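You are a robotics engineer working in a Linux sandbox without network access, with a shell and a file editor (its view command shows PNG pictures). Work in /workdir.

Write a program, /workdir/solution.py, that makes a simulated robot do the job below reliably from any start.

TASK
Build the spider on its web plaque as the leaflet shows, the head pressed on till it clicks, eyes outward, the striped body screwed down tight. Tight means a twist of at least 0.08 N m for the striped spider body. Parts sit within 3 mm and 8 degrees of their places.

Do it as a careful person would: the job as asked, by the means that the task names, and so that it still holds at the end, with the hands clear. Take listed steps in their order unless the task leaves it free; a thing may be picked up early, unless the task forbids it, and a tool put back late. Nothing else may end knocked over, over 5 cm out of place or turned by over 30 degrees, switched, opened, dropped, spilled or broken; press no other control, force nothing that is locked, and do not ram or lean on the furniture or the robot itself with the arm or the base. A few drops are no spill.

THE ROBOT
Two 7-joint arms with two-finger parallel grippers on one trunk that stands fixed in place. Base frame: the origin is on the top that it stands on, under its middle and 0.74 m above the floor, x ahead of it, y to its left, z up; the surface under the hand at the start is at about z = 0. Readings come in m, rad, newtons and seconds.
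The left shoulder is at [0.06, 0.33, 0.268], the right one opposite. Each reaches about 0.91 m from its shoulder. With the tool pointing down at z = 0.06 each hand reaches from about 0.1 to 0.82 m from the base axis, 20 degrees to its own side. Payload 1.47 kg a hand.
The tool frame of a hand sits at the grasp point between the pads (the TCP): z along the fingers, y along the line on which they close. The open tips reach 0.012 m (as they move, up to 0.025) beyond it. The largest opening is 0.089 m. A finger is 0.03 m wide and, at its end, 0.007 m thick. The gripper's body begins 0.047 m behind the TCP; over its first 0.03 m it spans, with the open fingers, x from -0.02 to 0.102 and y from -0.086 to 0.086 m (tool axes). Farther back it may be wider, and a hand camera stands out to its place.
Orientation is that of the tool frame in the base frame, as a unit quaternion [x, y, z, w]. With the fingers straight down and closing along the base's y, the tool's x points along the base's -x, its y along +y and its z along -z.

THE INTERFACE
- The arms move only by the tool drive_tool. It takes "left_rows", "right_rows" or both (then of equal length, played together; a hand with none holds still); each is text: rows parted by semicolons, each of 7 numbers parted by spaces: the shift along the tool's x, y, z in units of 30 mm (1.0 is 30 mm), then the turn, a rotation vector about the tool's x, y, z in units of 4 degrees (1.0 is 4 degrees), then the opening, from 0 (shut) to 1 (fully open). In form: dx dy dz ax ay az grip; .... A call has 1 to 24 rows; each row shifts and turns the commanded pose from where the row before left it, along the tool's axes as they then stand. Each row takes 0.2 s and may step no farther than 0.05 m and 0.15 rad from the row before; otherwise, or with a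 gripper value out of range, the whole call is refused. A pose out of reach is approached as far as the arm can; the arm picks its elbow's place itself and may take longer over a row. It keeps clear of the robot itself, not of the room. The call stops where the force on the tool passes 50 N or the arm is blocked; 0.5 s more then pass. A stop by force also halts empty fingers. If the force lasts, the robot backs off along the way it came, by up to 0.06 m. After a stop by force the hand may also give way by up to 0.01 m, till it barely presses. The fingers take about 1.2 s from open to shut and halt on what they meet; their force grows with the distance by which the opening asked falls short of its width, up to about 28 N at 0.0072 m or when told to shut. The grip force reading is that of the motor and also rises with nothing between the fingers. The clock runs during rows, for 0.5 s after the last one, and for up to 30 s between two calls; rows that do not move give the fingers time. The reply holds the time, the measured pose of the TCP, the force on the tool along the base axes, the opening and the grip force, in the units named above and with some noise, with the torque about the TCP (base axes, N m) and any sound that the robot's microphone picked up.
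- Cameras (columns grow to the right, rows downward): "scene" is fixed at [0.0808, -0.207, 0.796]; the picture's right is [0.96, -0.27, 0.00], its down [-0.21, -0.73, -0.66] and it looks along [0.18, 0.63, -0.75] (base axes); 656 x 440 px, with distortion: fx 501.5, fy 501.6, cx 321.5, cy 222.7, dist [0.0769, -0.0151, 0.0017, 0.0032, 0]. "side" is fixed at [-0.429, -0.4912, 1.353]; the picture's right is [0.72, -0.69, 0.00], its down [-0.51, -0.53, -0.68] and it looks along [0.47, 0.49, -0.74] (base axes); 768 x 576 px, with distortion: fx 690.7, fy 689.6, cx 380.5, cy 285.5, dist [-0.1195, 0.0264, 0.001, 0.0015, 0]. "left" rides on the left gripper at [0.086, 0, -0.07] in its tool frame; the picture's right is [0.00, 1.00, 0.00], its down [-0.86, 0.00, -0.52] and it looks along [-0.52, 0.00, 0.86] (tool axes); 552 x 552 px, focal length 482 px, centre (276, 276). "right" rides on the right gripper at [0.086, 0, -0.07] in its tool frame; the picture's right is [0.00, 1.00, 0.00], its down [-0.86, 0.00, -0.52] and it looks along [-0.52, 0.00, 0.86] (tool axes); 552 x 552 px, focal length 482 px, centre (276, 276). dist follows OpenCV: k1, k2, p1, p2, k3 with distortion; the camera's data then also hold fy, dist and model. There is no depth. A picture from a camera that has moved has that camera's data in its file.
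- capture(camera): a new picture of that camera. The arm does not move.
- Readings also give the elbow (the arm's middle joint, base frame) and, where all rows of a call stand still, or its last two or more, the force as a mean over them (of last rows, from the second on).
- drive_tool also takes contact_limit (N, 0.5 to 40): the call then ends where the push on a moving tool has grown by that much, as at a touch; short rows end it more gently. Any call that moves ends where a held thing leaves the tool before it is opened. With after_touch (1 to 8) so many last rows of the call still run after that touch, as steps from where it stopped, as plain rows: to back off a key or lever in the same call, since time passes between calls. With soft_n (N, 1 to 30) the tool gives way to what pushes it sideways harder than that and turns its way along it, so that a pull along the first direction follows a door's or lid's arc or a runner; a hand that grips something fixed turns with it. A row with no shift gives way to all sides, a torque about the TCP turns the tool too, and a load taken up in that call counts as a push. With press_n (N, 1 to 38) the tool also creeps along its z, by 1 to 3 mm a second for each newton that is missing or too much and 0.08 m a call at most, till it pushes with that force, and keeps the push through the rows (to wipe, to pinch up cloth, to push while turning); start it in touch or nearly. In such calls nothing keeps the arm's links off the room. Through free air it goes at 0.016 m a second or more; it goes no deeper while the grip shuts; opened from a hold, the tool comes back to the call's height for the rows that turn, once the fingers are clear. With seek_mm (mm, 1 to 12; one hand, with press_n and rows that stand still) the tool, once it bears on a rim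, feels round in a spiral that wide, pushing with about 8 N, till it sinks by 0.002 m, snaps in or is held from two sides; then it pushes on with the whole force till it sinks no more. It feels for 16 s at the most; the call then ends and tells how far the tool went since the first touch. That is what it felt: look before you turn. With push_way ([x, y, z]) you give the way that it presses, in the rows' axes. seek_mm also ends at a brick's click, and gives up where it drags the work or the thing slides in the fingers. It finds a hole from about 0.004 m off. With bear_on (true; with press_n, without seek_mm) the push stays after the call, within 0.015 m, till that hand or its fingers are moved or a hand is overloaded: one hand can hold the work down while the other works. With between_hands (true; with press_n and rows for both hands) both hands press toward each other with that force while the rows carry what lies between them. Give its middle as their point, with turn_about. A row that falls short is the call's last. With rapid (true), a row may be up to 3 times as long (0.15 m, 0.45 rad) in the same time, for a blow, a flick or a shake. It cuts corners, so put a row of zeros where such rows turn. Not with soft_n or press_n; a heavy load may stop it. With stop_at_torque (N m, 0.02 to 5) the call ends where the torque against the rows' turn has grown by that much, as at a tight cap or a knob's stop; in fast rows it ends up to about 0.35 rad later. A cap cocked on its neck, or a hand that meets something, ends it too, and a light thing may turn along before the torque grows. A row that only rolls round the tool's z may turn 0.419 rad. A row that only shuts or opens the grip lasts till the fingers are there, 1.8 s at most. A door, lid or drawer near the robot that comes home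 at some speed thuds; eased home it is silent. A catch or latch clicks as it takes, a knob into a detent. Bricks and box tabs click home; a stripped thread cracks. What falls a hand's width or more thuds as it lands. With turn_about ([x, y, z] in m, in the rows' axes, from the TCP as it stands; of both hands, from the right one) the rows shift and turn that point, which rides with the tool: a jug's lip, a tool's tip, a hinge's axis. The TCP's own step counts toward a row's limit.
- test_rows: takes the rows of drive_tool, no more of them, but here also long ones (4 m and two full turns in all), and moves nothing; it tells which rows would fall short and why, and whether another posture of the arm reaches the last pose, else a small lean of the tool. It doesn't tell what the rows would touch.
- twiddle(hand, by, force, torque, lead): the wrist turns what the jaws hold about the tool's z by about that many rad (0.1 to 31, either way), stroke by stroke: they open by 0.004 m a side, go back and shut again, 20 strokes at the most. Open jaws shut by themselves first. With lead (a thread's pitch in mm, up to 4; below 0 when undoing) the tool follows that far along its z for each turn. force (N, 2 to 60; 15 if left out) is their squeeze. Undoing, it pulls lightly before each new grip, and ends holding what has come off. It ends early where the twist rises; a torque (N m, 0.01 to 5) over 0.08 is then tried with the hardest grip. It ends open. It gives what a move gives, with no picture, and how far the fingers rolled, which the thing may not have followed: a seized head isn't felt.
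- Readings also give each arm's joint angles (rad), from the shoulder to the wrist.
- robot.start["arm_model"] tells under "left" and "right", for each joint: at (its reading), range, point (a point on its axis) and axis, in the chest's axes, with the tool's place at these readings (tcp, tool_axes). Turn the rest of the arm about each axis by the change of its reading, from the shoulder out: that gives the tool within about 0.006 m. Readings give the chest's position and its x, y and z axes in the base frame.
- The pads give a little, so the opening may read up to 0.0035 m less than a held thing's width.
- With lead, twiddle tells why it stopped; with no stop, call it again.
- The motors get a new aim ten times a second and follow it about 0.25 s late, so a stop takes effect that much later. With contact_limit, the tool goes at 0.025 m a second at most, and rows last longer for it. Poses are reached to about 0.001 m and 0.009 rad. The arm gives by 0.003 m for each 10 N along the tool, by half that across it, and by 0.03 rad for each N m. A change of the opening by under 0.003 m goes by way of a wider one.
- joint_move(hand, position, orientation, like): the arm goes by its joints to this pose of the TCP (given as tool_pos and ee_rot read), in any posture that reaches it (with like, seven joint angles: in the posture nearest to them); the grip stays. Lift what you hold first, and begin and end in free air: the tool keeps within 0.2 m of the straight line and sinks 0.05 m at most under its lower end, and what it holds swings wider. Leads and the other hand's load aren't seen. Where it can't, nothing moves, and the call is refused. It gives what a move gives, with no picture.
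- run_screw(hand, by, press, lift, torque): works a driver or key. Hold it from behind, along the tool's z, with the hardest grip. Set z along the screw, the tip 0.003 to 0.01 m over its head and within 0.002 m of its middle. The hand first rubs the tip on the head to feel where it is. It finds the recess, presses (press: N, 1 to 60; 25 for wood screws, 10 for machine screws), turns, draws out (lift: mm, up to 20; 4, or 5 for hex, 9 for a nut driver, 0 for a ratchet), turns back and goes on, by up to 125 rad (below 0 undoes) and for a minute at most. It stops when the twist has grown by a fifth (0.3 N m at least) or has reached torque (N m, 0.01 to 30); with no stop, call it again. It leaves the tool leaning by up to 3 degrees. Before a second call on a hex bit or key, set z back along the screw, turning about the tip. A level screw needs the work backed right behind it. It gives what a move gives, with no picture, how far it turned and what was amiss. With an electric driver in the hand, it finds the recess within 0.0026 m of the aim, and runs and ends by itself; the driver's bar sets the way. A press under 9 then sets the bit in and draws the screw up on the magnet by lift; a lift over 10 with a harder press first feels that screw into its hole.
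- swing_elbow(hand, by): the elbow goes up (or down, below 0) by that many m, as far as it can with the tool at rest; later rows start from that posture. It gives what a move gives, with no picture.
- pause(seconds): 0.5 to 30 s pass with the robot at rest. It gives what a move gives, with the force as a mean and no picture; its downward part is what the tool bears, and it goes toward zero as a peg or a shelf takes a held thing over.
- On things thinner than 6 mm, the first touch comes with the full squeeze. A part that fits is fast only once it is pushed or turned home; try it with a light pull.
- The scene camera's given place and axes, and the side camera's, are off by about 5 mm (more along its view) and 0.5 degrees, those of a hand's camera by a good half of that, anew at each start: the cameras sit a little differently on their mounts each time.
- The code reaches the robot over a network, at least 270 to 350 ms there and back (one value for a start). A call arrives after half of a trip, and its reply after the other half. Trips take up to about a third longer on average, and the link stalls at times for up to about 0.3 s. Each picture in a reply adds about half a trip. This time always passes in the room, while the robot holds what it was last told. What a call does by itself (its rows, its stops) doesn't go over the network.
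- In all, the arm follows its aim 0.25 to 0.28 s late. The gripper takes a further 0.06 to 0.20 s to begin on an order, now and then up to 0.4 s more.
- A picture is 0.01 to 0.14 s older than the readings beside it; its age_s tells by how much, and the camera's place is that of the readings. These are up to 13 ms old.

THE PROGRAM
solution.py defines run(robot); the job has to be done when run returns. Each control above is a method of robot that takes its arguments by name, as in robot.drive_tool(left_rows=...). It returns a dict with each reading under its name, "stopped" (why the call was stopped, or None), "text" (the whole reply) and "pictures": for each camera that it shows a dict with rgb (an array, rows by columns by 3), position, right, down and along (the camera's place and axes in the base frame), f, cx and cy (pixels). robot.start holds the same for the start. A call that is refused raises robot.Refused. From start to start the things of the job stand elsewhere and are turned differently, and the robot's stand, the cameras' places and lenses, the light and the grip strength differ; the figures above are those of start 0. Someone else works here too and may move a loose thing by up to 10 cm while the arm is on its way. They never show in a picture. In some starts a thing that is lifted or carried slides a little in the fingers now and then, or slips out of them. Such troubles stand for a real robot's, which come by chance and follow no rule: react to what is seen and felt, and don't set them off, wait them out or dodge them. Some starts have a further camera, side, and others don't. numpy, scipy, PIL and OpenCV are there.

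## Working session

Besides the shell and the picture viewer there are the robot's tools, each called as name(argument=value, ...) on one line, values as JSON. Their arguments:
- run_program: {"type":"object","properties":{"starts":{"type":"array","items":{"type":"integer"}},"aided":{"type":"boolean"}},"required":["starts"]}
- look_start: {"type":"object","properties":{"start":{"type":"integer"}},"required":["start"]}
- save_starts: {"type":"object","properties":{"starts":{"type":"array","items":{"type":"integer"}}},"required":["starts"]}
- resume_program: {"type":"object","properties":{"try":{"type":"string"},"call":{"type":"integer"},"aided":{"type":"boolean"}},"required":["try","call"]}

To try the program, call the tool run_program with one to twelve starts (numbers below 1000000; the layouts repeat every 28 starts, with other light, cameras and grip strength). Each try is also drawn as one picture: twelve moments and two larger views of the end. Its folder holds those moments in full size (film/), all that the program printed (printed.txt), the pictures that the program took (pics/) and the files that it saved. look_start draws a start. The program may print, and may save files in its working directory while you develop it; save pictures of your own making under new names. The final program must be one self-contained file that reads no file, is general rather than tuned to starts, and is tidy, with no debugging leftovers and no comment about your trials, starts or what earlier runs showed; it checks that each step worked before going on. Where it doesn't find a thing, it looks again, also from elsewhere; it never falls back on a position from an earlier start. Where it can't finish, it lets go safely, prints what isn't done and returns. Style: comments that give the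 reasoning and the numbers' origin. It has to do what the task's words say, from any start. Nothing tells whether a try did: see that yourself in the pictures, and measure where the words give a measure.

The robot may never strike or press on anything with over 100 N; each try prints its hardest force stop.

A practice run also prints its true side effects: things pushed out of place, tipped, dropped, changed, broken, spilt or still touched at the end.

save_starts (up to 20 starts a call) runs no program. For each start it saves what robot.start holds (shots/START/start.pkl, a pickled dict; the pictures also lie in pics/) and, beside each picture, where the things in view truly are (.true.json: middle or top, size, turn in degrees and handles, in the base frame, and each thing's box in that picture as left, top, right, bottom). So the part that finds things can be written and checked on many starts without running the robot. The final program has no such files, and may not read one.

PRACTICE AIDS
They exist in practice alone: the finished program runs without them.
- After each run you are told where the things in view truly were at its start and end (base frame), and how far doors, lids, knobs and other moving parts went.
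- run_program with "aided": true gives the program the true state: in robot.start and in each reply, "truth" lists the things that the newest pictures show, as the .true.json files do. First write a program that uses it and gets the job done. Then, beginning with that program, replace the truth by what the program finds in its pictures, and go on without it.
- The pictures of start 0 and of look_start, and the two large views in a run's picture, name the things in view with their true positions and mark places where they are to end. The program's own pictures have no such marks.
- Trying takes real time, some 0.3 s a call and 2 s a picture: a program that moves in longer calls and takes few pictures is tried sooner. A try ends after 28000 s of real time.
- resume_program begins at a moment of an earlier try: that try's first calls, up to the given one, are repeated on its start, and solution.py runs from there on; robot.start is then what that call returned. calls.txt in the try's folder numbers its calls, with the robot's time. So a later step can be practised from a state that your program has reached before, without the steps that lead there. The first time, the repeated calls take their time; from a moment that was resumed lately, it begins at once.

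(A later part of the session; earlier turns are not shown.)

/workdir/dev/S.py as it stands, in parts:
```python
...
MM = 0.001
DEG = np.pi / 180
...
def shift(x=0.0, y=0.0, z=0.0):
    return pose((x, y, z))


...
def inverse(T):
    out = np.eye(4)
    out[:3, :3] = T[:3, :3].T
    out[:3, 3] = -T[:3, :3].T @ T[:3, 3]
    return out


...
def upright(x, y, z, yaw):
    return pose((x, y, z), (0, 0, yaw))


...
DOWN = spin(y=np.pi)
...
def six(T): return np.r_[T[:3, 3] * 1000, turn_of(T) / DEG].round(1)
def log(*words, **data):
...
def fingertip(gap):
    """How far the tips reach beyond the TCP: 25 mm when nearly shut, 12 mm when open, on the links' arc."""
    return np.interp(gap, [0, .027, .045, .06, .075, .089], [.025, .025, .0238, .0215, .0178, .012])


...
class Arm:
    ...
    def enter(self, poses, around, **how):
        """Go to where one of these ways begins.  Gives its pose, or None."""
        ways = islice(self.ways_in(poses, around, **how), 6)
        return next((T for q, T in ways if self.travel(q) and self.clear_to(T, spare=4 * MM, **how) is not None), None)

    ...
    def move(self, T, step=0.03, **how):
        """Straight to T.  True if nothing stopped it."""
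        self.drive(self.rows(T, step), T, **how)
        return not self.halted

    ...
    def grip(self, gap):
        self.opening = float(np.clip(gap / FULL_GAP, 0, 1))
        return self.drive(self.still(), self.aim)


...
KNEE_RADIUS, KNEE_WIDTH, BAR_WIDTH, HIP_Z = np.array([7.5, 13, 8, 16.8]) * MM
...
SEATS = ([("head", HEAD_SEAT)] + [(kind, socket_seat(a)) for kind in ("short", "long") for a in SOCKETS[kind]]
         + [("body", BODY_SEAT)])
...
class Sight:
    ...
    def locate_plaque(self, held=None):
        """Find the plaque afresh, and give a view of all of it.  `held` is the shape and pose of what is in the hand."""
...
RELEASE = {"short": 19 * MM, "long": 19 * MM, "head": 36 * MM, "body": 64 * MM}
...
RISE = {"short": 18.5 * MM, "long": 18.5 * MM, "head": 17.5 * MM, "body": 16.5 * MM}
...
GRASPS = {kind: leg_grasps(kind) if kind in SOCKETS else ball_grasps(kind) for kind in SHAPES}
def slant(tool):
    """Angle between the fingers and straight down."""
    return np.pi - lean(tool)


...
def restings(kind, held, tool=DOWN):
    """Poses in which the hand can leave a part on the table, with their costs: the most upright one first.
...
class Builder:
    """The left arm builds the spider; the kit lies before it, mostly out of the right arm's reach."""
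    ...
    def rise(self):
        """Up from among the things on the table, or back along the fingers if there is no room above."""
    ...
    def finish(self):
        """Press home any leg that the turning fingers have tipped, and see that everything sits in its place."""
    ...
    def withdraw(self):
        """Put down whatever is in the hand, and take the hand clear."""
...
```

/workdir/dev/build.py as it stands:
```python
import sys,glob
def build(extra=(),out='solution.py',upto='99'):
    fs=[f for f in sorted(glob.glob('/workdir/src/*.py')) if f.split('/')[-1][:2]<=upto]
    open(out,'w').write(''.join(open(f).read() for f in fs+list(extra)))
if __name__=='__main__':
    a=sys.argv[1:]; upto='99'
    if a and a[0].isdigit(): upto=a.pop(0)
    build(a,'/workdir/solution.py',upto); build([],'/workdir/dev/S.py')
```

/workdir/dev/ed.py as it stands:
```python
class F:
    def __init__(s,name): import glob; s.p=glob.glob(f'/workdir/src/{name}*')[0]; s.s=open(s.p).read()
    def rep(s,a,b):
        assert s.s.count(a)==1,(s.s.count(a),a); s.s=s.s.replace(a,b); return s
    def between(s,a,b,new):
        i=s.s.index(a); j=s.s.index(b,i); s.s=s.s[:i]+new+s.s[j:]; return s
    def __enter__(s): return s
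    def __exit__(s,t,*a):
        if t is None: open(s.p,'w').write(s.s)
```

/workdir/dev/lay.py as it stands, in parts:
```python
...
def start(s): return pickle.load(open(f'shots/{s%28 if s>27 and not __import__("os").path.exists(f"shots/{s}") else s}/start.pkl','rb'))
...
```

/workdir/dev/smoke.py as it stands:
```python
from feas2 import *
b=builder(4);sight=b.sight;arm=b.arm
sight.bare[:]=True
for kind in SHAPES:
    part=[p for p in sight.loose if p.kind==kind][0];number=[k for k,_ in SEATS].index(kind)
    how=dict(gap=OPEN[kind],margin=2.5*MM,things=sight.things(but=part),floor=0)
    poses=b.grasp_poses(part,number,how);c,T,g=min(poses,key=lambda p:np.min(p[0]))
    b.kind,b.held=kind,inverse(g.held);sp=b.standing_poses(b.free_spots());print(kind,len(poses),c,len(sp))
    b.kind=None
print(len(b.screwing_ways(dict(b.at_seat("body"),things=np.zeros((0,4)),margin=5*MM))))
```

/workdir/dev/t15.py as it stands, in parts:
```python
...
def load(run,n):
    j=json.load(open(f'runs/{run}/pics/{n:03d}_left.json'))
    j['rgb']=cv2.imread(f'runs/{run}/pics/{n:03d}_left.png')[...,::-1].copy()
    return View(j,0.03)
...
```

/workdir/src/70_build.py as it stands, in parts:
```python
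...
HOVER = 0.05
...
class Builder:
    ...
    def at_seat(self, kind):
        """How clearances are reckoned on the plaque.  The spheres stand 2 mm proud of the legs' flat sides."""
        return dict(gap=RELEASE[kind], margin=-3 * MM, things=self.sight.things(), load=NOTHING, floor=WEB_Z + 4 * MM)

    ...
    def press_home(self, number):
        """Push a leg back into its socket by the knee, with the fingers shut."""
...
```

View /workdir/runs/033_start163/film.png

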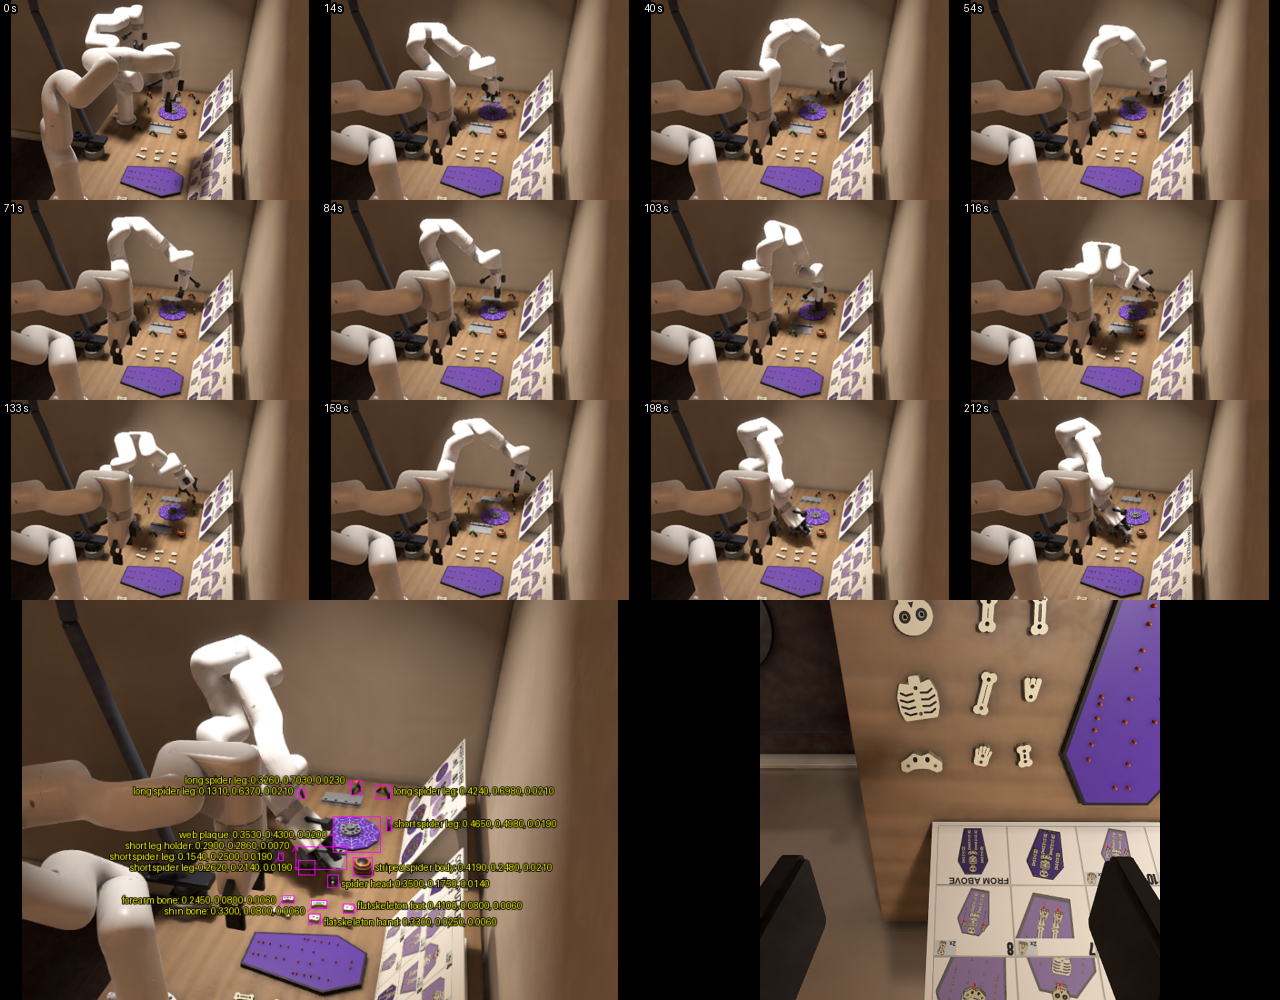

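```bash
cd /workdir && cat src/50_sight.py; grep -n "" runs/031_start99/calls.txt | tail -14 | cut -c1-150; tail -32 runs/031_start99/log.txt | cut -c1-170
```

```text
# ---------------------------------------------------------------------------------------------------------------
# Looking round, and keeping track of what has been seen
# ---------------------------------------------------------------------------------------------------------------

# The leaflet's order: head, short legs, long legs, body.
SEATS = ([("head", HEAD_SEAT)] + [(kind, socket_seat(a)) for kind in ("short", "long") for a in SOCKETS[kind]]
         + [("body", BODY_SEAT)])
BODY = len(SEATS) - 1
# Least share of its outline that a part shows when it is really there; other dark things come up to about this.
LIKELY = {"short": 0.4, "long": 0.42, "head": 0.55, "body": 0.45}
HUB_SPHERES = np.vstack([np.c_[circle(0, 0, 24 * MM, 24), np.full((24, 2), (12 * MM, 9 * MM))],
                         np.c_[circle(0, 0, WEB_RADIUS - 4 * MM, 72), np.full((72, 2), 4 * MM)],
                         np.array([(0, 0, 20, 15), (0, 0, 35, 6)]) * MM])
TABLE = np.stack(np.meshgrid(np.arange(-0.04, 0.68, 0.005), np.arange(-0.25, 0.95, 0.005), [0.0]), -1)[:, :, 0]


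class Part:
    """A loose part as it was last seen."""

    def __init__(self, kind, T, share):
        self.kind, self.T, self.share = kind, T, share
        self.sightings = []               # (view, pixel of the pivot)
        self.looks = []                   # the directions from which it has been examined
        self.misses = 0                   # how many views in a row have not shown it
        self.failed = []                  # tool poses at which taking it did not work

    @property
    def centre(self):
        return apply(self.T, SHAPES[self.kind].pivot)


class Sight:
    """What the camera on the working hand has found out."""

    def __init__(self, robot, arm, room):
        self.robot, self.arm, self.room = robot, arm, room
        self.correction = np.eye(4)       # the camera's true place on its mount
        self.plaque = None
        self.loose = []
        self.seated = []                  # numbers of the SEATS that are filled
        self.tumbled = set()              # the kinds of which a part may no longer stand upright
        self.bare = np.zeros(TABLE.shape[:2], bool)
        self.overviews = [View(robot.start["pictures"][h], robot.start[f"{h}_finger_gap"]) for h in ("left", "right")]
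        self.measure_room()

    def measure_room(self):
        """Find the wall and the leaflets.  Till they are seen, they are taken to be as near as they can be."""
        centres, radii, _ = self.arm.chain.spheres(self.arm.q, hand_spheres(self.arm.gap))
        self.room.wall = find_wall(self.overviews) or (centres[0, :, 1] + radii).max() + 0.025
        self.room.leaflets = find_leaflets(self.overviews)
        self.room.front = min([leaflet[0, 3] for leaflet in self.room.leaflets], default=0.45) + 0.18
        log("room", self.room.wall, [six(T) for T in self.room.leaflets])

    def mounted(self, plaque=None):
        """Shapes and poses of the parts on the plaque."""
        return [(SHAPES[SEATS[i][0]], (self.plaque if plaque is None else plaque) @ SEATS[i][1]) for i in self.seated]

    def things(self, but=None):
        """Spheres of all that stands on the table."""
        spheres = [SHAPES[p.kind].spheres_at(p.T) for p in self.loose if p is not but and p.share > LIKELY[p.kind]]
        if self.plaque is not None:
            spheres += [shape.spheres_at(T) for shape, T in self.mounted()]
            spheres.append(np.c_[apply(self.plaque, HUB_SPHERES[:, :3]), HUB_SPHERES[:, 3]])
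        return np.vstack(spheres + [NOTHING])

    def clutter(self, tool, gap):
        """How much of the hand is low over table that is not bare, leaving out what lies at the fingertips."""
        hand = hand_spheres(gap)
        centres = apply(tool, hand[:, :3])
        low = (centres[:, 2] - hand[:, 3] < 0.025) & (np.linalg.norm((centres - tool[:3, 3])[:, :2], axis=1) > 0.02)
        cells = np.clip(np.round((centres[low, :2] - TABLE[0, 0, :2]) / 0.005), 0, np.array(self.bare.shape[::-1]) - 1)
        return min(np.sum(~self.bare[tuple(cells.astype(int).T[::-1])]) / 4, 1.0)

    def on_plaque(self, point):
        return np.linalg.norm((point - self.plaque[:3, 3])[:2]) < WEB_RADIUS

    def look(self):
        view = View(self.robot.capture(camera=self.arm.hand)["pictures"][self.arm.hand], self.arm.gap, self.correction)
        self.arm.anchor(view.tool)
        return view

    def look_at(self, target, distance, azimuths=(), tilt=31, aside=(0, 0), shun=lambda way: 0):
        """A view of the target, if it can be from about one of these directions and this tilt (degrees); or None.

        `aside` turns the camera so that the target lies so many degrees to the right of and above the middle.
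        `shun` gives a further cost for each direction from the target to the camera.
        """
        self.room.things, poses = self.things(), []
        back = spin(z=np.pi / 2) @ shift(z=-distance) @ spin(-aside[1] * DEG, -aside[0] * DEG)
        for a, t, farther in product(np.arange(12) * 30 * DEG + sum(azimuths[:1]), (-15, 0, 15, 31, 42), (0, 0.06, 0.14)):
            camera = shift(*target) @ spin(z=a) @ spin(y=-t * DEG) @ DOWN @ shift(z=-farther) @ back
            if not self.room.hides(camera[:3, 3], np.asarray(target) + (0, 0, 0.01)):
                off = min([abs(wrap(a - wanted)) for wanted in azimuths], default=0)
                cost = 2.5 * off + abs(t - tilt) / 12 + 45 * farther + shun(unit(camera[:3, 3] - target))
                poses.append((cost, camera @ inverse(CAMERA_MOUNT)))
        return None if self.arm.go(poses) is None else self.look()

    # The plaque

    def direction(self, view, web):
        """The plaque's pose from its web's.  Once parts are on it, they tell which way it points."""
        if not self.seated:
            return plaque_direction(view, web)
        return max((web @ spin(z=30 * k * DEG) for k in range(12)), key=lambda way: sum(
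            fit(shape, [view], T, [.001] * 3 + [.03] * 3, (3, 2))[1] for shape, T in self.mounted(way)[:5]))

    def track_plaque(self, view, held=()):
        """Bring the plaque's pose up to date.  False if the view does not show it about where it was."""
        T, share = fit(WEB, [view], self.plaque, [.004, .004, .001, .003, .003, .04], (12, 7, 4, 2.5),
                       prior=upright(*self.plaque[:2, 3], 0, heading(self.plaque)), blockers=self.mounted() + list(held))
        log("track", six(inverse(self.plaque) @ T), share, view=view, plaque=T, seated=list(self.seated))
        if share > 0.55:
            self.plaque = T
        return share > 0.55

    def locate_plaque(self, held=None):
        """Find the plaque afresh, and give a view of all of it.  `held` is the shape and pose of what is in the hand."""
        for attempt in range(8):
            place = self.plaque[:3, 3] + (0.08 * np.r_[circle(0, 0, 1, 3)[attempt % 3], 0] if attempt > 3 else 0)
            view = self.look_at(place, 0.3 if attempt < 2 else 0.4, tilt=15, aside=(0, 0 if held is None else 15),
                                azimuths=(attempt * 2.0,)[:attempt])
            web = view and find_plaque(view, [] if held is None else [(held[0], view.tool @ held[1])])
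            log("locate", web is not None and six(web), view=view)
            if web is not None:
                near = np.linalg.norm((web[:3, 3] - place)[:2]) < 0.04
                self.plaque = self.direction(view, web)
                if near and self.track_plaque(view, [] if held is None else [(held[0], view.tool @ held[1])]):
                    return view
        raise Trouble("the plaque is not to be found")

    def calibrate(self):
        """Find the camera's true place from three views of the web, which must stay where it is meanwhile."""
        for _ in range(4):
            views, webs, first = [], [], heading(self.arm.tool) + np.pi
            way = -1 if self.arm.q[6] < 0 else 1              # the way that the wrist has room to turn
            for turn, tilt, aside in ((0, 31, (-8, 4)), (1.6, 5, (8, 4)), (3.1, 31, (0, 8))):
                view = self.look_at(self.plaque[:3, 3], 0.22, (first - way * turn,), tilt, aside)
                web = view and find_plaque(view)
                if web is None or np.linalg.norm((web - self.plaque)[:2, 3]) > 0.03:
                    break
                views.append(view)
                webs.append(web)
                self.plaque = upright(*web[:2, 3], 0, heading(web))
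            else:
                correction, web, miss = calibrate(views, webs)
                log("calibrated", six(correction), six(web), miss, view=views[1])
                # The mount is only off by some mm and a part of a degree; much more means that the plaque was moved.
                if miss < 0.4 and np.abs(correction[:2, 3]).max() < 0.01 and np.linalg.norm(turn_of(correction)) < 1.5 * DEG:
                    self.correction, self.plaque = correction, self.direction(views[1], web)
                    for view in self.overviews[:1] + self.overviews[2:]:
                        view.correct(correction)
                    return
            self.locate_plaque()
        raise Trouble("the camera could not be checked against the web")

    # The loose parts

    def notice(self, view):
        """Bring the list of loose parts and the map of the bare table up to date."""
        pixels = view.project(TABLE)
        seen = view.shows(pixels) & (np.linalg.norm(TABLE - view.eye, axis=2) < 0.6)
        wood = cv2.remap(beyond_wood(view, "orange"), pixels.astype(np.float32), None, cv2.INTER_LINEAR)
        self.bare[seen] = (wood[seen] > -0.2) & (wood[seen] < 0.4)
        known, found = list(self.mounted()), []
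        for kind in ("body", "short", "long", "head"):
            shape = SHAPES[kind]
            for spot in spots_of(kind, view, kind in self.tumbled) if self.wanted(kind) else ():
                place = view.on_level(spot, shape.pivot[2])
                # A patch on something that is already accounted for is no further part.
                taken = [np.linalg.norm(view.project(apply(T, other.pivot)) - spot) / scale_at(view, place)
                         < (0.03 if other is SHAPES["body"] else 0.016 if kind == "head" else 0.009) for other, T in known]
                on_table = np.all((TABLE[0, 0] - place < 0.03)[:2] & (place - TABLE[-1, -1] < 0.03)[:2])
                if any(taken) or not on_table or self.room.hides(view.eye, place) or np.linalg.norm(place - view.eye) > 0.65:
                    continue
                part = Part(kind, *fit_resting(kind, view, spot, self.mounted(), kind in self.tumbled))
                part.sightings.append((view, spot))
                found.append(part)
                if part.share > LIKELY[kind]:
                    known.append((shape, part.T))
        for old in list(self.loose):
            same = [p for p in found if p.kind == old.kind and np.linalg.norm(
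                p.sightings[0][1] - view.project(old.centre)) < 0.018 * scale_at(view, old.centre)]
            found = [p for p in found if p not in same]
            plain = view.shows(view.project(old.centre + np.c_[circle(0, 0, .03, 8), np.zeros(8)])).all()
            plain, likely = plain and not self.room.hides(view.eye, old.centre), old.share > LIKELY[old.kind]
            if plain and likely and all(p.share < 0.7 for p in same):      # it may be just where it was seen before
                T, share = best_fit(old.kind, [view], [old.T], [.003] * 3 + [.03] * 3, self.mounted())
                again = Part(old.kind, grounded(old.kind, view, T), share)
                again.sightings.append((view, view.project(again.centre)))
                same += [again] * (share > LIKELY[old.kind])
            if same:
                new = max(same, key=lambda p: p.share + 0.15 * rests_flat(p.kind, p.T))
                old.sightings, old.misses = old.sightings + new.sightings, 0
                if plain and new.share > 0.35 or new.share > old.share + 0.1:
                    old.T, old.share = new.T, new.share
            elif plain:                   # glare can hide a part from one side
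                old.misses += 1
                if old.misses > likely:
                    self.loose.remove(old)
        candidates, self.loose = self.loose + found, []
        for part in sorted(candidates, key=lambda p: -p.share):        # two parts cannot be in one place
            if all(np.linalg.norm(part.centre - p.centre) > 0.4 * (WIDTH[part.kind] + WIDTH[p.kind]) for p in self.loose):
                self.loose.append(part)
        self.room.things = self.things()
        log("notice", [(p.kind, round(p.share, 2), *(p.centre * 1000).round().astype(int).tolist()) for p in self.loose if p.share > .3 and view.shows(view.project(p.centre))], view=view, loose=[(p.kind, p.T, p.share) for p in self.loose])

    def wanted(self, kind):
        """How many parts of this kind are still to be put on."""
        return sum(k == kind and i not in self.seated for i, (k, _) in enumerate(SEATS))

    def all_found(self):
        found = [p.kind for p in self.loose if p.share > LIKELY[p.kind] and not p.misses]
        return all(found.count(kind) >= self.wanted(kind) for kind in SHAPES)

    def sweep(self, near, distance=0.42, radius=1.0):
        """Views that cover the table between them, from one place outward."""
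        cells = TABLE[::5, ::5].reshape(-1, 3)
        away = np.linalg.norm(cells - near, axis=1)
        reach = np.linalg.norm((cells - SHOULDER[self.arm.hand])[:, :2], axis=1)
        unseen = (self.room.free(cells) > 0) & (reach > 0.08) & (reach < 0.7) & (away < radius)
        apart = np.linalg.norm(cells[:, None] - cells, axis=2)
        while unseen.sum() > 8:
            worth = (apart < 0.35 * distance) @ (unseen * np.exp(-away / 0.15))
            best = np.argmax(worth * unseen)
            unseen &= apart[best] > 0.05
            view = self.look_at(cells[best], distance, tilt=12, aside=(0, 5))
            if view:
                covered = view.shows(view.project(cells + (0, 0, 0.02)), 35) & ~self.room.hides(view.eye, cells + (0, 0, 0.02))
                unseen &= ~(covered & (np.linalg.norm(cells - view.eye, axis=1) < 1.4 * distance))
                yield view

    def survey(self):
        """Find the plaque, calibrate the camera on it, and find the parts round it."""
        # The kit lies before its leaflet, which is the one next to the wall.
        middle = np.array([0.3, max([leaflet[1, 3] for leaflet in self.room.leaflets], default=0.3), 0])
        for view in self.sweep(middle):
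            self.overviews.append(view)
            self.plaque = find_plaque(view)
            if self.plaque is not None:
                break
        else:
            raise Trouble("the plaque is not to be found")
        self.calibrate()
        for view in self.overviews[:1] + self.overviews[2:]:
            self.notice(view)
        for view in self.sweep(self.plaque[:3, 3]):
            self.overviews.append(view)
            self.notice(view)
            if self.all_found():
                break
        self.measure_room()

    def search(self, near, distance, radius=1.0):
        """Look for parts that are not where they were."""
        for view in self.sweep(np.r_[near[:2], 0], distance, radius):
            self.notice(view)
            if self.all_found():
                break

    def examine(self, part):
        """Look at a part closely, from several sides if need be.  True if its pose is then sure."""
        kind, part.sightings = part.kind, []

        def side_on(way):
            """Only from the side is a leg's peg plainly unlike its foot."""
            return abs(way @ part.T[:3, 1]) if kind in SOCKETS else 1

        def shun(way):
            return 15 * max(0.4 - side_on(way), 0) + sum(24 * max(way @ other - 0.75, 0) for other in part.looks[-2:])

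        for attempt in range(4):
            front = (heading(part.T) + np.pi,) if kind == "head" and not attempt else ()
            view = self.look_at(part.centre, 0.2, front, aside=(0, 6), shun=shun)
            if view is None:
                return False
            part.looks.append(unit(view.eye - part.centre))
            if self.on_plaque(part.centre):
                self.track_plaque(view)
            self.notice(view)
            if part not in self.loose:
                return False
            if part.misses:
                continue
            if (part.share > 0.7 and side_on(part.looks[-1]) > 0.25 and rests_flat(kind, part.T)
                    and not self.on_plaque(part.centre) and (kind in SOCKETS or kind not in self.tumbled)):
                return True
            if len(part.sightings) > 1:
                part.T, part.share = self.weigh(part)
                log("anyhow", six(part.T), lean(part.T) / DEG, part.share)
                if part.share > (0.6 if attempt < 2 else 0.45):
                    return True
        return False

    def weigh(self, part):
        """A part's pose and share from all its sightings, but for the worst one if there are more than two."""
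        kind, blockers = part.kind, self.mounted()
        views, spots = map(list, zip(*part.sightings))
        guesses = [part.T] + [turned_round(kind, part.T)] * (kind in SOCKETS)
        fits = [best_fit(kind, views, [T], [.005] * 3 + [.06] * 3, blockers) for T in guesses]
        T, share = likeliest(kind, fits + fit_anyhow(kind, views, spots, blockers))
        if len(views) < 3:
            return T, share
        views.remove(min(views, key=lambda view: fit(SHAPES[kind], [view], T, [1e-4] * 6, (2,), blockers=blockers)[1]))
        return best_fit(kind, views, [T], [.003] * 3 + [.06] * 3, blockers)
345:345 741.9 s drive_tool
346:346 743.3 s drive_tool
347:347 744.8 s drive_tool
348:348 746.2 s drive_tool
349:349 747.6 s drive_tool
350:350 749.0 s drive_tool
351:351 750.5 s drive_tool
352:352 752.7 s drive_tool
353:353 754.1 s drive_tool
354:354 756.2 s drive_tool
355:355 759.6 s joint_move
356:356 759.9 s capture
357:357 764.3 s joint_move
358:358 764.7 s capture
 1219 tighten 0.041 [-0.08, 0.17, 0.06] [-5.2 -2.  16.8] -0.127
 1222 tighten 0.103 [0.02, 0.2, 0.11] [-3.3  1.8 16.5] -0.145
 1225 tighten 0.118 [-0.03, 0.24, 0.13] [-3.7  0.5 19. ] -0.166
 1228 tighten 0.136 [0.01, 0.12, 0.15] [-2.6 -2.1 14.8] -0.171
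 1231 tighten 0.213 [-0.07, 0.13, 0.23] [-2.3 -3.4 16.6] -0.199
 1234 tighten 0.392 [0.04, 0.05, 0.41] [-3.  -2.7 17.7] -0.209
 1237 tighten 0.305 [0.04, 0.07, 0.32] [-2.4 -2.2 16.6] -0.208
 1237 stroke 2.7 -0.209 0.305 [-2.4 -2.2 16.6] [0.273 0.258 0.057] [ 0.278 -0.346  0.073  2.922  0.002  0.764 -0.208]
 1253 [116] locate [267.5 261.2  -0.6   0.    0.   25. ]
 1254 [117] track [-0.   0.   0.1  0.   0.  -0. ] 0.964
 1255 [118] track [-0.  0.  0. -0. -0.  0.] 0.964
 1255 [119] check 0 [ 0.25   0.004 -0.194  0.293 -0.434 -0.519] 0.849
 1255 [120] track [-0.  0.  0.  0. -0. -0.] 0.964
 1255 [121] check 1 [ 2.937 -1.484 -0.191  0.898 -0.15   0.574] 0.621
 1260 [122] track [-0.2  0.1  0.3  0.   0.   0. ] 0.975
 1260 [123] check 1 [ 1.211 -0.711 -0.846  3.686  4.75  -0.615] 0.611
 1261 [124] track [ 0.2 -0.1 -0.3 -0.  -0.  -0. ] 0.973
 1261 [125] check 2 [-0.147  0.357 -0.065  0.098  1.021  0.263] 0.925
 1261 [126] track [ 0. -0. -0. -0.  0. -0.] 0.964
 1261 [127] check 3 [ 0.26  -0.294  0.199  0.079  0.598 -0.667] 0.946
 1262 [128] track [ 0. -0. -0.  0.  0. -0.] 0.964
 1262 [129] check 4 [ 0.267  0.427  0.153 -0.057 -0.483  1.245] 0.787
 1262 [130] track [-0. -0. -0.  0.  0. -0.] 0.964
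 1262 [131] check 5 [-0.482  0.401 -0.203 -0.433  0.64   0.127] 0.863
 1262 [132] track [ 0.  0.  0.  0. -0.  0.] 0.964
 1263 [133] check 6 [ 0.111  0.052  0.041 -0.081  0.367 -0.003] 0.934
 1263 [134] track [-0. -0. -0. -0. -0.  0.] 0.964
 1263 [135] check 7 [ 0.451  0.379 -0.056 -0.008  0.422  1.405] 0.91
 1263 [136] track [ 0. -0. -0. -0.  0. -0.] 0.964
 1264 [137] check 8 [ 0.551 -0.254  0.35   0.295  0.42   0.188] 0.882
 1264 [138] track [-0.  0.  0.  0. -0.  0.] 0.964
 1264 [139] check 9 [ 0.027  0.008  0.301 -0.583 -0.037  0.572] 0.882
```

```bash
cd /workdir && grep -E " room |calibrated" runs/031_start99/log.txt | cut -c1-250; python3 - <<'E'
import pickle, numpy as np
f=open('runs/031_start99/data.pkl','rb'); L=[]
while True:
    try: L.append(pickle.load(f))
    except EOFError: break
k,d=[x for x in L if x[0]=='track'][-1]
print(np.round(d['view']['correction'],6).tolist()); print(np.round(d['plaque'],6).tolist())
E
cd dev && python3 - <<'E'
from ed import F
with F('70') as f:
    f.rep("""        rests = list(restings(kind, self.held, self.arm.tool))
""","""        rests = [rest for tool in (self.arm.tool, DOWN) for rest in restings(kind, self.held, tool)]
""")
E
```

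```text
    6 room 0.588 [array([468., 320.,   0.,   0.,   0.,   0.])]
   43 [0] calibrated [-0.3  1.4  2.5 -0.3  0.2  0.2] [273.8 262.    0.    0.    0.   26.1] 0.243
  124 room 0.592 [array([472., 324.,   0.,   0.,   0.,  -2.])]
[[0.999991, -0.002806, 0.003257, -0.000327], [0.002791, 0.999986, 0.004573, 0.001366], [-0.00327, -0.004564, 0.999984, 0.002495], [0.0, 0.0, 0.0, 1.0]]
[[-0.996187, -0.087239, 0.000179, 0.267505], [0.087239, -0.996187, 7.6e-05, 0.26118], [0.000172, 9.1e-05, 1.0, -0.000492], [0.0, 0.0, 0.0, 1.0]]
```

```bash
cd /workdir && cat > dev/x_press.py <<'E'


# ---- practice harness: the end of a build with a tipped leg
def run(robot):
    robot.start["pictures"] = {h: robot.capture(camera=h)["pictures"][h] for h in ("left", "right")}
    b = Builder(robot)
    b.room.wall, b.room.leaflets, b.room.front = 0.592, [upright(.472, .324, 0, -2 * DEG)], 0.65
    b.sight.correction = np.array([[0.999991, -0.002806, 0.003257, -0.000327], [0.002791, 0.999986, 0.004573, 0.001366], [-0.00327, -0.004564, 0.999984, 0.002495], [0.0, 0.0, 0.0, 1.0]])
    b.sight.plaque = np.array([[-0.996187, -0.087239, 0.000179, 0.267505], [0.087239, -0.996187, 7.6e-05, 0.26118], [0.000172, 9.1e-05, 1.0, -0.000492], [0.0, 0.0, 0.0, 1.0]])
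    b.sight.seated = list(range(10))
    b.tight = b.clicked = True
    b.arm.grip(RELEASE["body"])
    b.rise()
    b.finish()
    b.withdraw()
E
python3 dev/build.py 99 dev/x_press.py && python3 dev/smoke.py | tail -1
```

```text
3
```

resume_program(try="031_start99", call=354)

```text
start 99: the program crashed; ended at 857 s after 34 calls; force stops 0; side effects: none; picture: runs/034_start99/film.png
truly, at the start (base frame, m): web plaque middle [0.274, 0.263, 0.02], turned -94.0 degrees; long spider leg middle [0.08, 0.157, 0.021], turned -159.0 degrees; long spider leg middle [0.33, 0.491, 0.023], turned 98.0 degrees; long spider leg middle [0.07, 0.418, 0.021], turned -18.0 degrees; long spider leg middle [0.422, 0.492, 0.021], turned 88.0 degrees; short spider leg middle [0.247, -0.012, 0.019], turned 12.0 degrees; short spider leg middle [0.496, 0.037, 0.019], turned -26.0 degrees; short spider leg middle [0.331, -0.032, 0.019], turned -127.0 degrees; short spider leg middle [0.076, 0.221, 0.019], turned -38.0 degrees; spider head middle [0.414, 0.308, 0.014], turned -26.0 degrees; striped spider body middle [0.401, 0.111, 0.021], turned -131.0 degrees; long leg holder middle [0.255, 0.486, 0.007], turned 88.0 degrees; short leg holder middle [0.24, 0.086, 0.007], turned -90.0 degrees; spider leaflet middle [0.565, 0.319, 0.133], turned -91.0 degrees; flat skeleton foot middle [0.36, -0.12, 0.006], turned -93.0 degrees; shin bone middle [0.28, -0.12, 0.006], turned -76.0 degrees
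truly, at the end (base frame, m): web plaque middle [0.265, 0.262, 0.02], turned 24.0 degrees; long spider leg middle [0.27, 0.315, 0.029], turned 85.0 degrees; long spider leg middle [0.314, 0.241, 0.029], turned -23.0 degrees; long spider leg middle [0.254, 0.344, 0.014], turned 106.0 degrees; long spider leg middle [0.249, 0.212, 0.029], turned -107.0 degrees; short spider leg middle [0.218, 0.262, 0.027], turned 179.0 degrees; short spider leg middle [0.227, 0.234, 0.027], turned -143.0 degrees; short spider leg middle [0.297, 0.297, 0.027], turned 48.0 degrees; short spider leg middle [0.311, 0.272, 0.027], turned 11.0 degrees; spider head middle [0.285, 0.218, 0.022], turned 23.0 degrees; striped spider body middle [0.265, 0.262, 0.051], turned 15.0 degrees; long leg holder middle [0.255, 0.486, 0.007], turned 88.0 degrees; short leg holder middle [0.24, 0.086, 0.007], turned -90.0 degrees; spider leaflet middle [0.565, 0.319, 0.133], turned -91.0 degrees; coffin plaque middle [0.29, -0.31, 0.01], turned -90.0 degrees; skeleton leaflet middle [0.559, -0.36, 0.133], turned -90.0 degrees
Traceback (most recent call last):
  File "solution.py", line 2356, in run
    b.finish()
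    ~~~~~~~~^^
  File "solution.py", line 2273, in finish
    self.check(view, list(self.sight.seated))
    ~~~~~~~~~~^^^^^^^^^^^^^^^^^^^^^^^^^^^^^^^
  File "solution.py", line 2098, in check
    raise Trouble(f"the {NAMES[kind]} does not sit in its place")
<run_path>.Trouble: the long leg does not sit in its place
```

```bash
cd /workdir && cut -c1-230 runs/034_start99/log.txt | head -70; ls runs/034_start99 runs/034_start99/pics | head -40
```

```text
 1075 room 0.584 [array([ 472., -352.,    0.,    0.,    0.,    0.])]
 1082 [0] locate [264.6 261.6  -0.6   0.    0.1  23.7]
 1084 [1] track [ 0.  -0.   0.1  0.  -0.   0. ] 0.95
 1084 [2] track [ 0. -0.  0. -0.  0.  0.] 0.95
 1084 [3] check 1 [ 0.539 -0.002  0.214 -0.344  0.709  0.507] 0.885
 1084 [4] track [-0.  0. -0.  0.  0. -0.] 0.95
 1084 [5] check 2 [ 0.191 -0.218  0.12  -0.278 -0.728 -0.404] 0.694
 1085 [6] track [ 0. -0.  0. -0. -0.  0.] 0.95
 1085 [7] check 3 [-0.009  0.209 -0.198 -0.787  1.216  1.048] 0.91
 1085 [8] track [-0.  0. -0.  0. -0. -0.] 0.95
 1085 [9] check 4 [ 0.176 -0.153 -0.084 -0.452  0.834 -0.483] 0.845
 1085 [10] track [ 0. -0.  0.  0.  0.  0.] 0.95
 1085 [11] check 5 [0.252 0.635 0.26  0.029 0.615 1.581] 0.956
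 1085 [12] track [ 0. -0.  0. -0. -0.  0.] 0.95
 1086 [13] check 6 [ 0.268  0.16   0.324 -0.771 -1.838  1.594] 0.841
 1086 [14] track [-0.  0. -0.  0.  0. -0.] 0.95
 1086 [15] check 7 [-0.141  0.385 -0.178 -0.061  0.68   0.6  ] 0.922
 1086 [16] track [-0. -0.  0. -0.  0.  0.] 0.95
 1086 [17] check 8 [ 1.863  0.551  0.418 -0.012 -1.669  3.292] 0.194
 1105 pressed home 8 [ 0.9  0.  35.2  0.1 -0.1  0. ] [-0.2 -0.5 -0.1]
 1120 [18] locate [264.7 261.   -0.3  -0.    0.   23.7]
 1122 [19] track [-0.  0.  0.  0.  0. -0.] 0.941
 1122 [20] track [-0.  0. -0. -0. -0.  0.] 0.94
 1122 [21] check 1 [ 0.323  0.086  0.098 -0.454  0.322 -0.416] 0.959
 1123 [22] track [-0.  0.  0.  0.  0.  0.] 0.94
 1123 [23] check 2 [ 0.129 -0.011  0.401  0.011 -0.04   0.485] 0.856
 1123 [24] track [ 0.  0. -0. -0.  0.  0.] 0.94
 1123 [25] check 3 [ 0.117  0.144 -0.068  0.437  0.677  1.038] 0.949
 1123 [26] track [-0. -0.  0. -0.  0. -0.] 0.94
 1123 [27] check 4 [ 0.2   -0.258 -0.108  0.429  0.93  -0.278] 0.867
 1124 [28] track [-0. -0.  0.  0. -0. -0.] 0.94
 1124 [29] check 5 [ 0.186 -0.34   0.175  0.396  0.234  2.298] 0.611
 1124 [30] track [ 0.  0. -0. -0. -0.  0.] 0.94
 1124 [31] check 6 [ 0.001  0.003  0.211 -1.653  0.676  3.391] 0.714
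 1125 [32] track [ 0. -0. -0.  0.  0.  0.] 0.94
 1125 [33] check 7 [ 0.185 -0.837  0.002  0.147  0.23   2.599] 0.717
 1125 [34] track [ 0.  0.  0. -0. -0.  0.] 0.94
 1125 [35] check 8 [ 1.062  1.556  0.39   0.164 -1.524  3.426] 0.131
 1145 pressed home 8 [ 0.4  0.1 34.6  0.   0.1  0. ] [-1.7  1.7  4.9]
 1159 [36] locate [264.6 261.   -0.5  -0.1   0.   23.6]
 1161 [37] track [-0.   0.   0.1  0.   0.1 -0. ] 0.914
 1161 [38] track [-0.  0. -0. -0.  0.  0.] 0.915
 1161 [39] check 0 [ 0. -0.  0.  0.  0.  0.] 0.0
 1171 [40] track [-0.7  0.3  0.3 -0.   0.   0. ] 0.953
 1171 [41] check 0 [ 0.341 -0.153 -0.793 -0.594 -0.811  1.17 ] 0.726
 1172 [42] track [ 0.7 -0.3 -0.3  0.  -0.  -0. ] 0.929
 1172 [43] check 1 [ 0.17   0.096  0.264 -0.31   0.768 -0.618] 0.887
 1172 [44] track [-0. -0.  0.  0.  0. -0.] 0.915
 1172 [45] check 2 [ 0.232  0.034  0.285 -0.205 -0.22   0.553] 0.816
 1173 [46] track [-0. -0.  0.  0.  0. -0.] 0.915
 1173 [47] check 3 [0.136 0.205 0.014 0.011 0.552 1.354] 0.827
 1173 [48] track [ 0.  0. -0.  0. -0.  0.] 0.915
 1173 [49] check 4 [ 0.167 -0.263 -0.081  0.554  0.645 -0.273] 0.951
 1173 [50] track [-0. -0.  0. -0.  0. -0.] 0.915
 1174 [51] check 5 [ 0.356  0.601 -0.093 -0.393  0.284  1.462] 0.939
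 1174 [52] track [-0. -0.  0.  0. -0. -0.] 0.915
 1174 [53] check 6 [ 0.067  0.291  0.126 -0.473  0.797  1.331] 0.899
 1174 [54] track [ 0. -0.  0. -0.  0.  0.] 0.915
 1174 [55] check 7 [ 0.  0. -0.  0.  0.  0.] 0.0
 1183 [56] track [-0.4  0.3  0.3  0.   0.   0.1] 0.906
 1183 [57] check 7 [-0.082  0.091  0.496 -0.035 -0.16   0.33 ] 0.746
 1183 [58] track [ 0.4 -0.3 -0.3 -0.  -0.  -0.1] 0.924
 1184 [59] check 8 [ 2.15  -0.288  0.218 -0.125 -1.726 -4.455] 0.13
 1196 [60] track [ 0.2  0.1  0.2 -0.  -0.   0. ] 0.934
 1196 [61] check 8 [-0.827  0.122  0.036  0.135 -0.453  0.029] 0.158
 1206 [62] track [-0.6  0.  -0.   0.   0.   0. ] 0.947
 1207 [63] check 8 [ 1.636  1.124 -0.315 -0.6    0.888  0.194] 0.26
runs/034_start99:
calls.txt
data.pkl
film
film.png
log.txt
pics
printed.txt
solution.py

runs/034_start99/pics:
404_left.json
404_left.png
405_right.json
405_right.png
408_left.json
408_left.png
418_left.json
418_left.png
430_left.json
430_left.png
432_left.json
432_left.png
434_left.json
434_left.png
437_left.json
437_left.png
439_left.json
439_left.png
```

View /workdir/runs/034_start99/film.png

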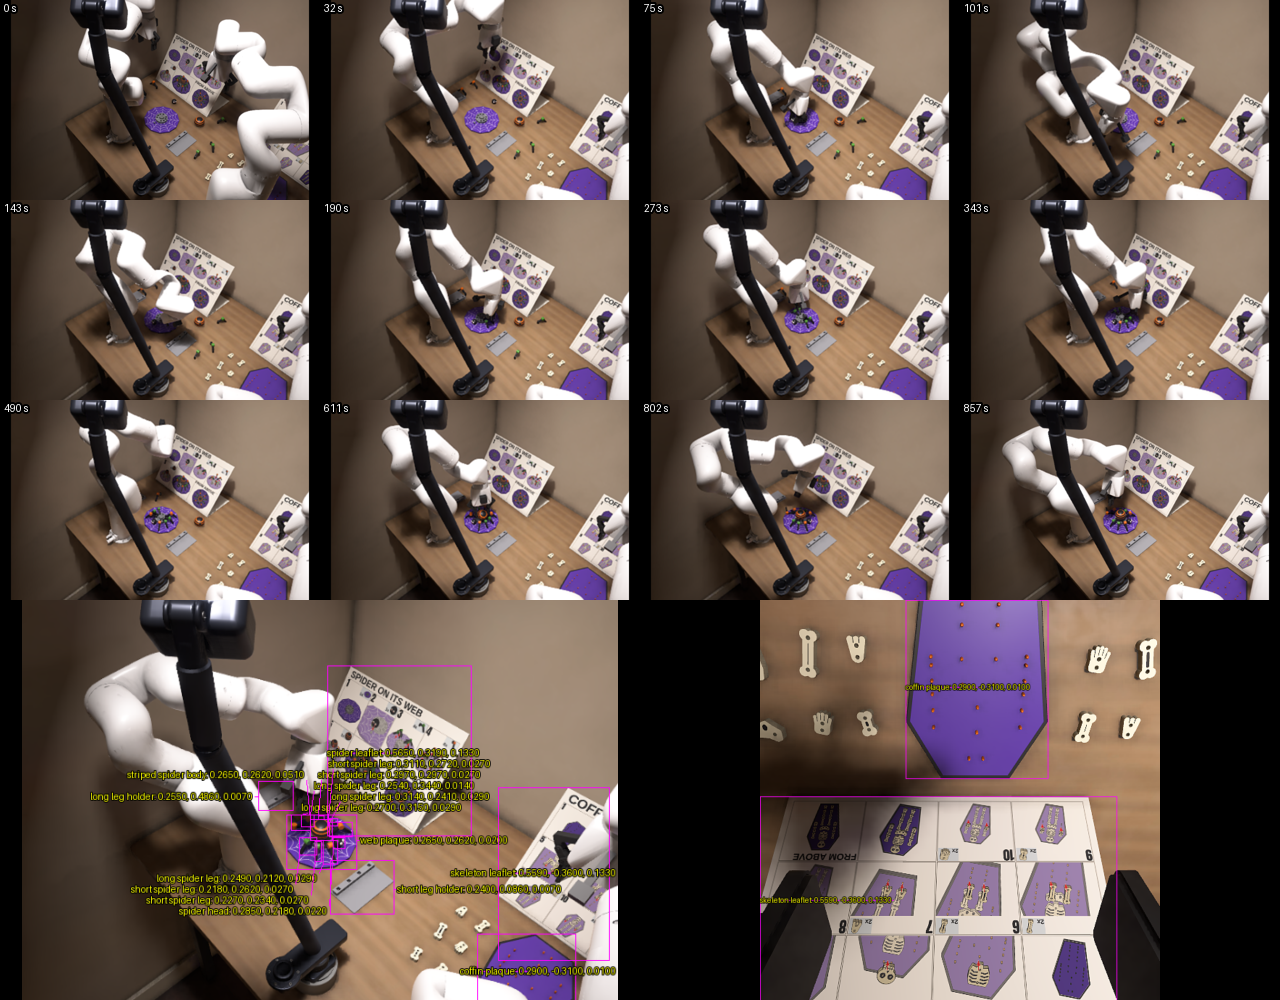

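```bash
cd /workdir/dev && python3 - <<'E'
from ed import F
with F('70') as f:
    f.between("    def press_home(self, number):", "    def finish(self):", '''    def press_home(self, number):
        """Push a leg back into its socket by the knee, with the fingers shut."""
        arm, (kind, seat) = self.arm, SEATS[number]
        arm.grip(0)
        # First the tips stop 4 mm short of the knee's top.  They go on to 4 mm past it, as the arm gives 3 mm to 10 N.
        short = shift(z=RISE[kind] - fingertip(0) - KNEE_RADIUS - 4 * MM)
        poses = [self.sight.plaque @ seat @ grasp.held @ short for grasp in GRASPS[kind] if grasp.direct]
        T = arm.enter([(4 * slant(T), T) for T in poses], over, **dict(self.at_seat(kind), gap=0))
        if T is not None:
            arm.move(T, step=0.01, contact_limit=3)
            arm.move(shift(z=-8 * MM) @ T, step=MM, contact_limit=10)
            log("pressed home", number, six(inverse(T) @ arm.tool), arm.force)
            arm.move(shift(z=HOVER) @ arm.tool, step=0.01)

''')
E
cd /workdir && sed -n '/def press_home/,/def step/p' src/70_build.py; cat dev/ed.py
```

```text
    def press_home(self, number):
        """Push a leg back into its socket by the knee, with the fingers shut."""
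        arm, (kind, seat) = self.arm, SEATS[number]
        arm.grip(0)
        # First the tips stop 4 mm short of the knee's top.  They go on to 4 mm past it, as the arm gives 3 mm to 10 N.
        short = shift(z=RISE[kind] - fingertip(0) - KNEE_RADIUS - 4 * MM)
        poses = [self.sight.plaque @ seat @ grasp.held @ short for grasp in GRASPS[kind] if grasp.direct]
        T = arm.enter([(4 * slant(T), T) for T in poses], over, **dict(self.at_seat(kind), gap=0))
        if T is not None:
            arm.move(T, step=0.01, contact_limit=3)
            arm.move(shift(z=-8 * MM) @ T, step=MM, contact_limit=10)
            log("pressed home", number, six(inverse(T) @ arm.tool), arm.force)
            arm.move(shift(z=HOVER) @ arm.tool, step=0.01)

    def finish(self):
        """Press home any leg that the turning fingers have tipped, and see that everything sits in its place."""
        for _ in range(2):
            view = self.sight.locate_plaque()
            tipped = [n for n in range(1, BODY) if np.linalg.norm(self.seat_error(view, n)[0][:3]) > 1.8 * MM]
            if not tipped:
                break
            for number in tipped:
                self.press_home(number)
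        else:
            view = self.sight.locate_plaque()
        self.check(view, list(self.sight.seated))

    # The order of things

    def step(self):
class F:
    def __init__(s,name): import glob; s.p=glob.glob(f'/workdir/src/{name}*')[0]; s.s=open(s.p).read()
    def rep(s,a,b):
        assert s.s.count(a)==1,(s.s.count(a),a); s.s=s.s.replace(a,b); return s
    def between(s,a,b,new):
        i=s.s.index(a); j=s.s.index(b,i); s.s=s.s[:i]+new+s.s[j:]; return s
    def __enter__(s): return s
    def __exit__(s,t,*a):
        if t is None: open(s.p,'w').write(s.s)
```

```bash
cd /workdir && cat > dev/x_tip.py <<'E'


# ---- practice harness: tips two legs after the screwing
_finish = Builder.finish
def _tipping(self):
    arm = self.arm
    self.sight.locate_plaque()
    rng = np.random.default_rng(int(abs(self.sight.correction[0, 3]) * 1e8))
    for number in (int(rng.integers(1, 5)), int(rng.integers(5, 9))):
        kind, seat = SEATS[number]
        arm.grip(RELEASE[kind])
        poses = [self.sight.plaque @ seat @ g.held for g in GRASPS[kind] if g.direct]
        T = arm.enter([(4 * slant(T), T) for T in poses], over, **self.at_seat(kind))
        if T is None:
            log("no way to tip", number)
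            continue
        arm.move(T, step=0.01, contact_limit=3)
        arm.grip(0)
        up = rng.uniform(3, 6) * MM
        arm.move(shift(z=up) @ arm.aim, step=MM, contact_limit=6)
        log("TIPPED", number, up, arm.gap, arm.force, six(inverse(T) @ arm.tool))
        arm.grip(RELEASE[kind])
        arm.move(shift(z=HOVER) @ arm.tool, step=0.01)
    self.press_home(int(rng.integers(1, 9)))
    self.rise()
    _finish(self)
Builder.finish = _tipping
E
python3 dev/build.py 99 dev/x_tip.py && python3 dev/smoke.py | tail -1
```

```text
3
```

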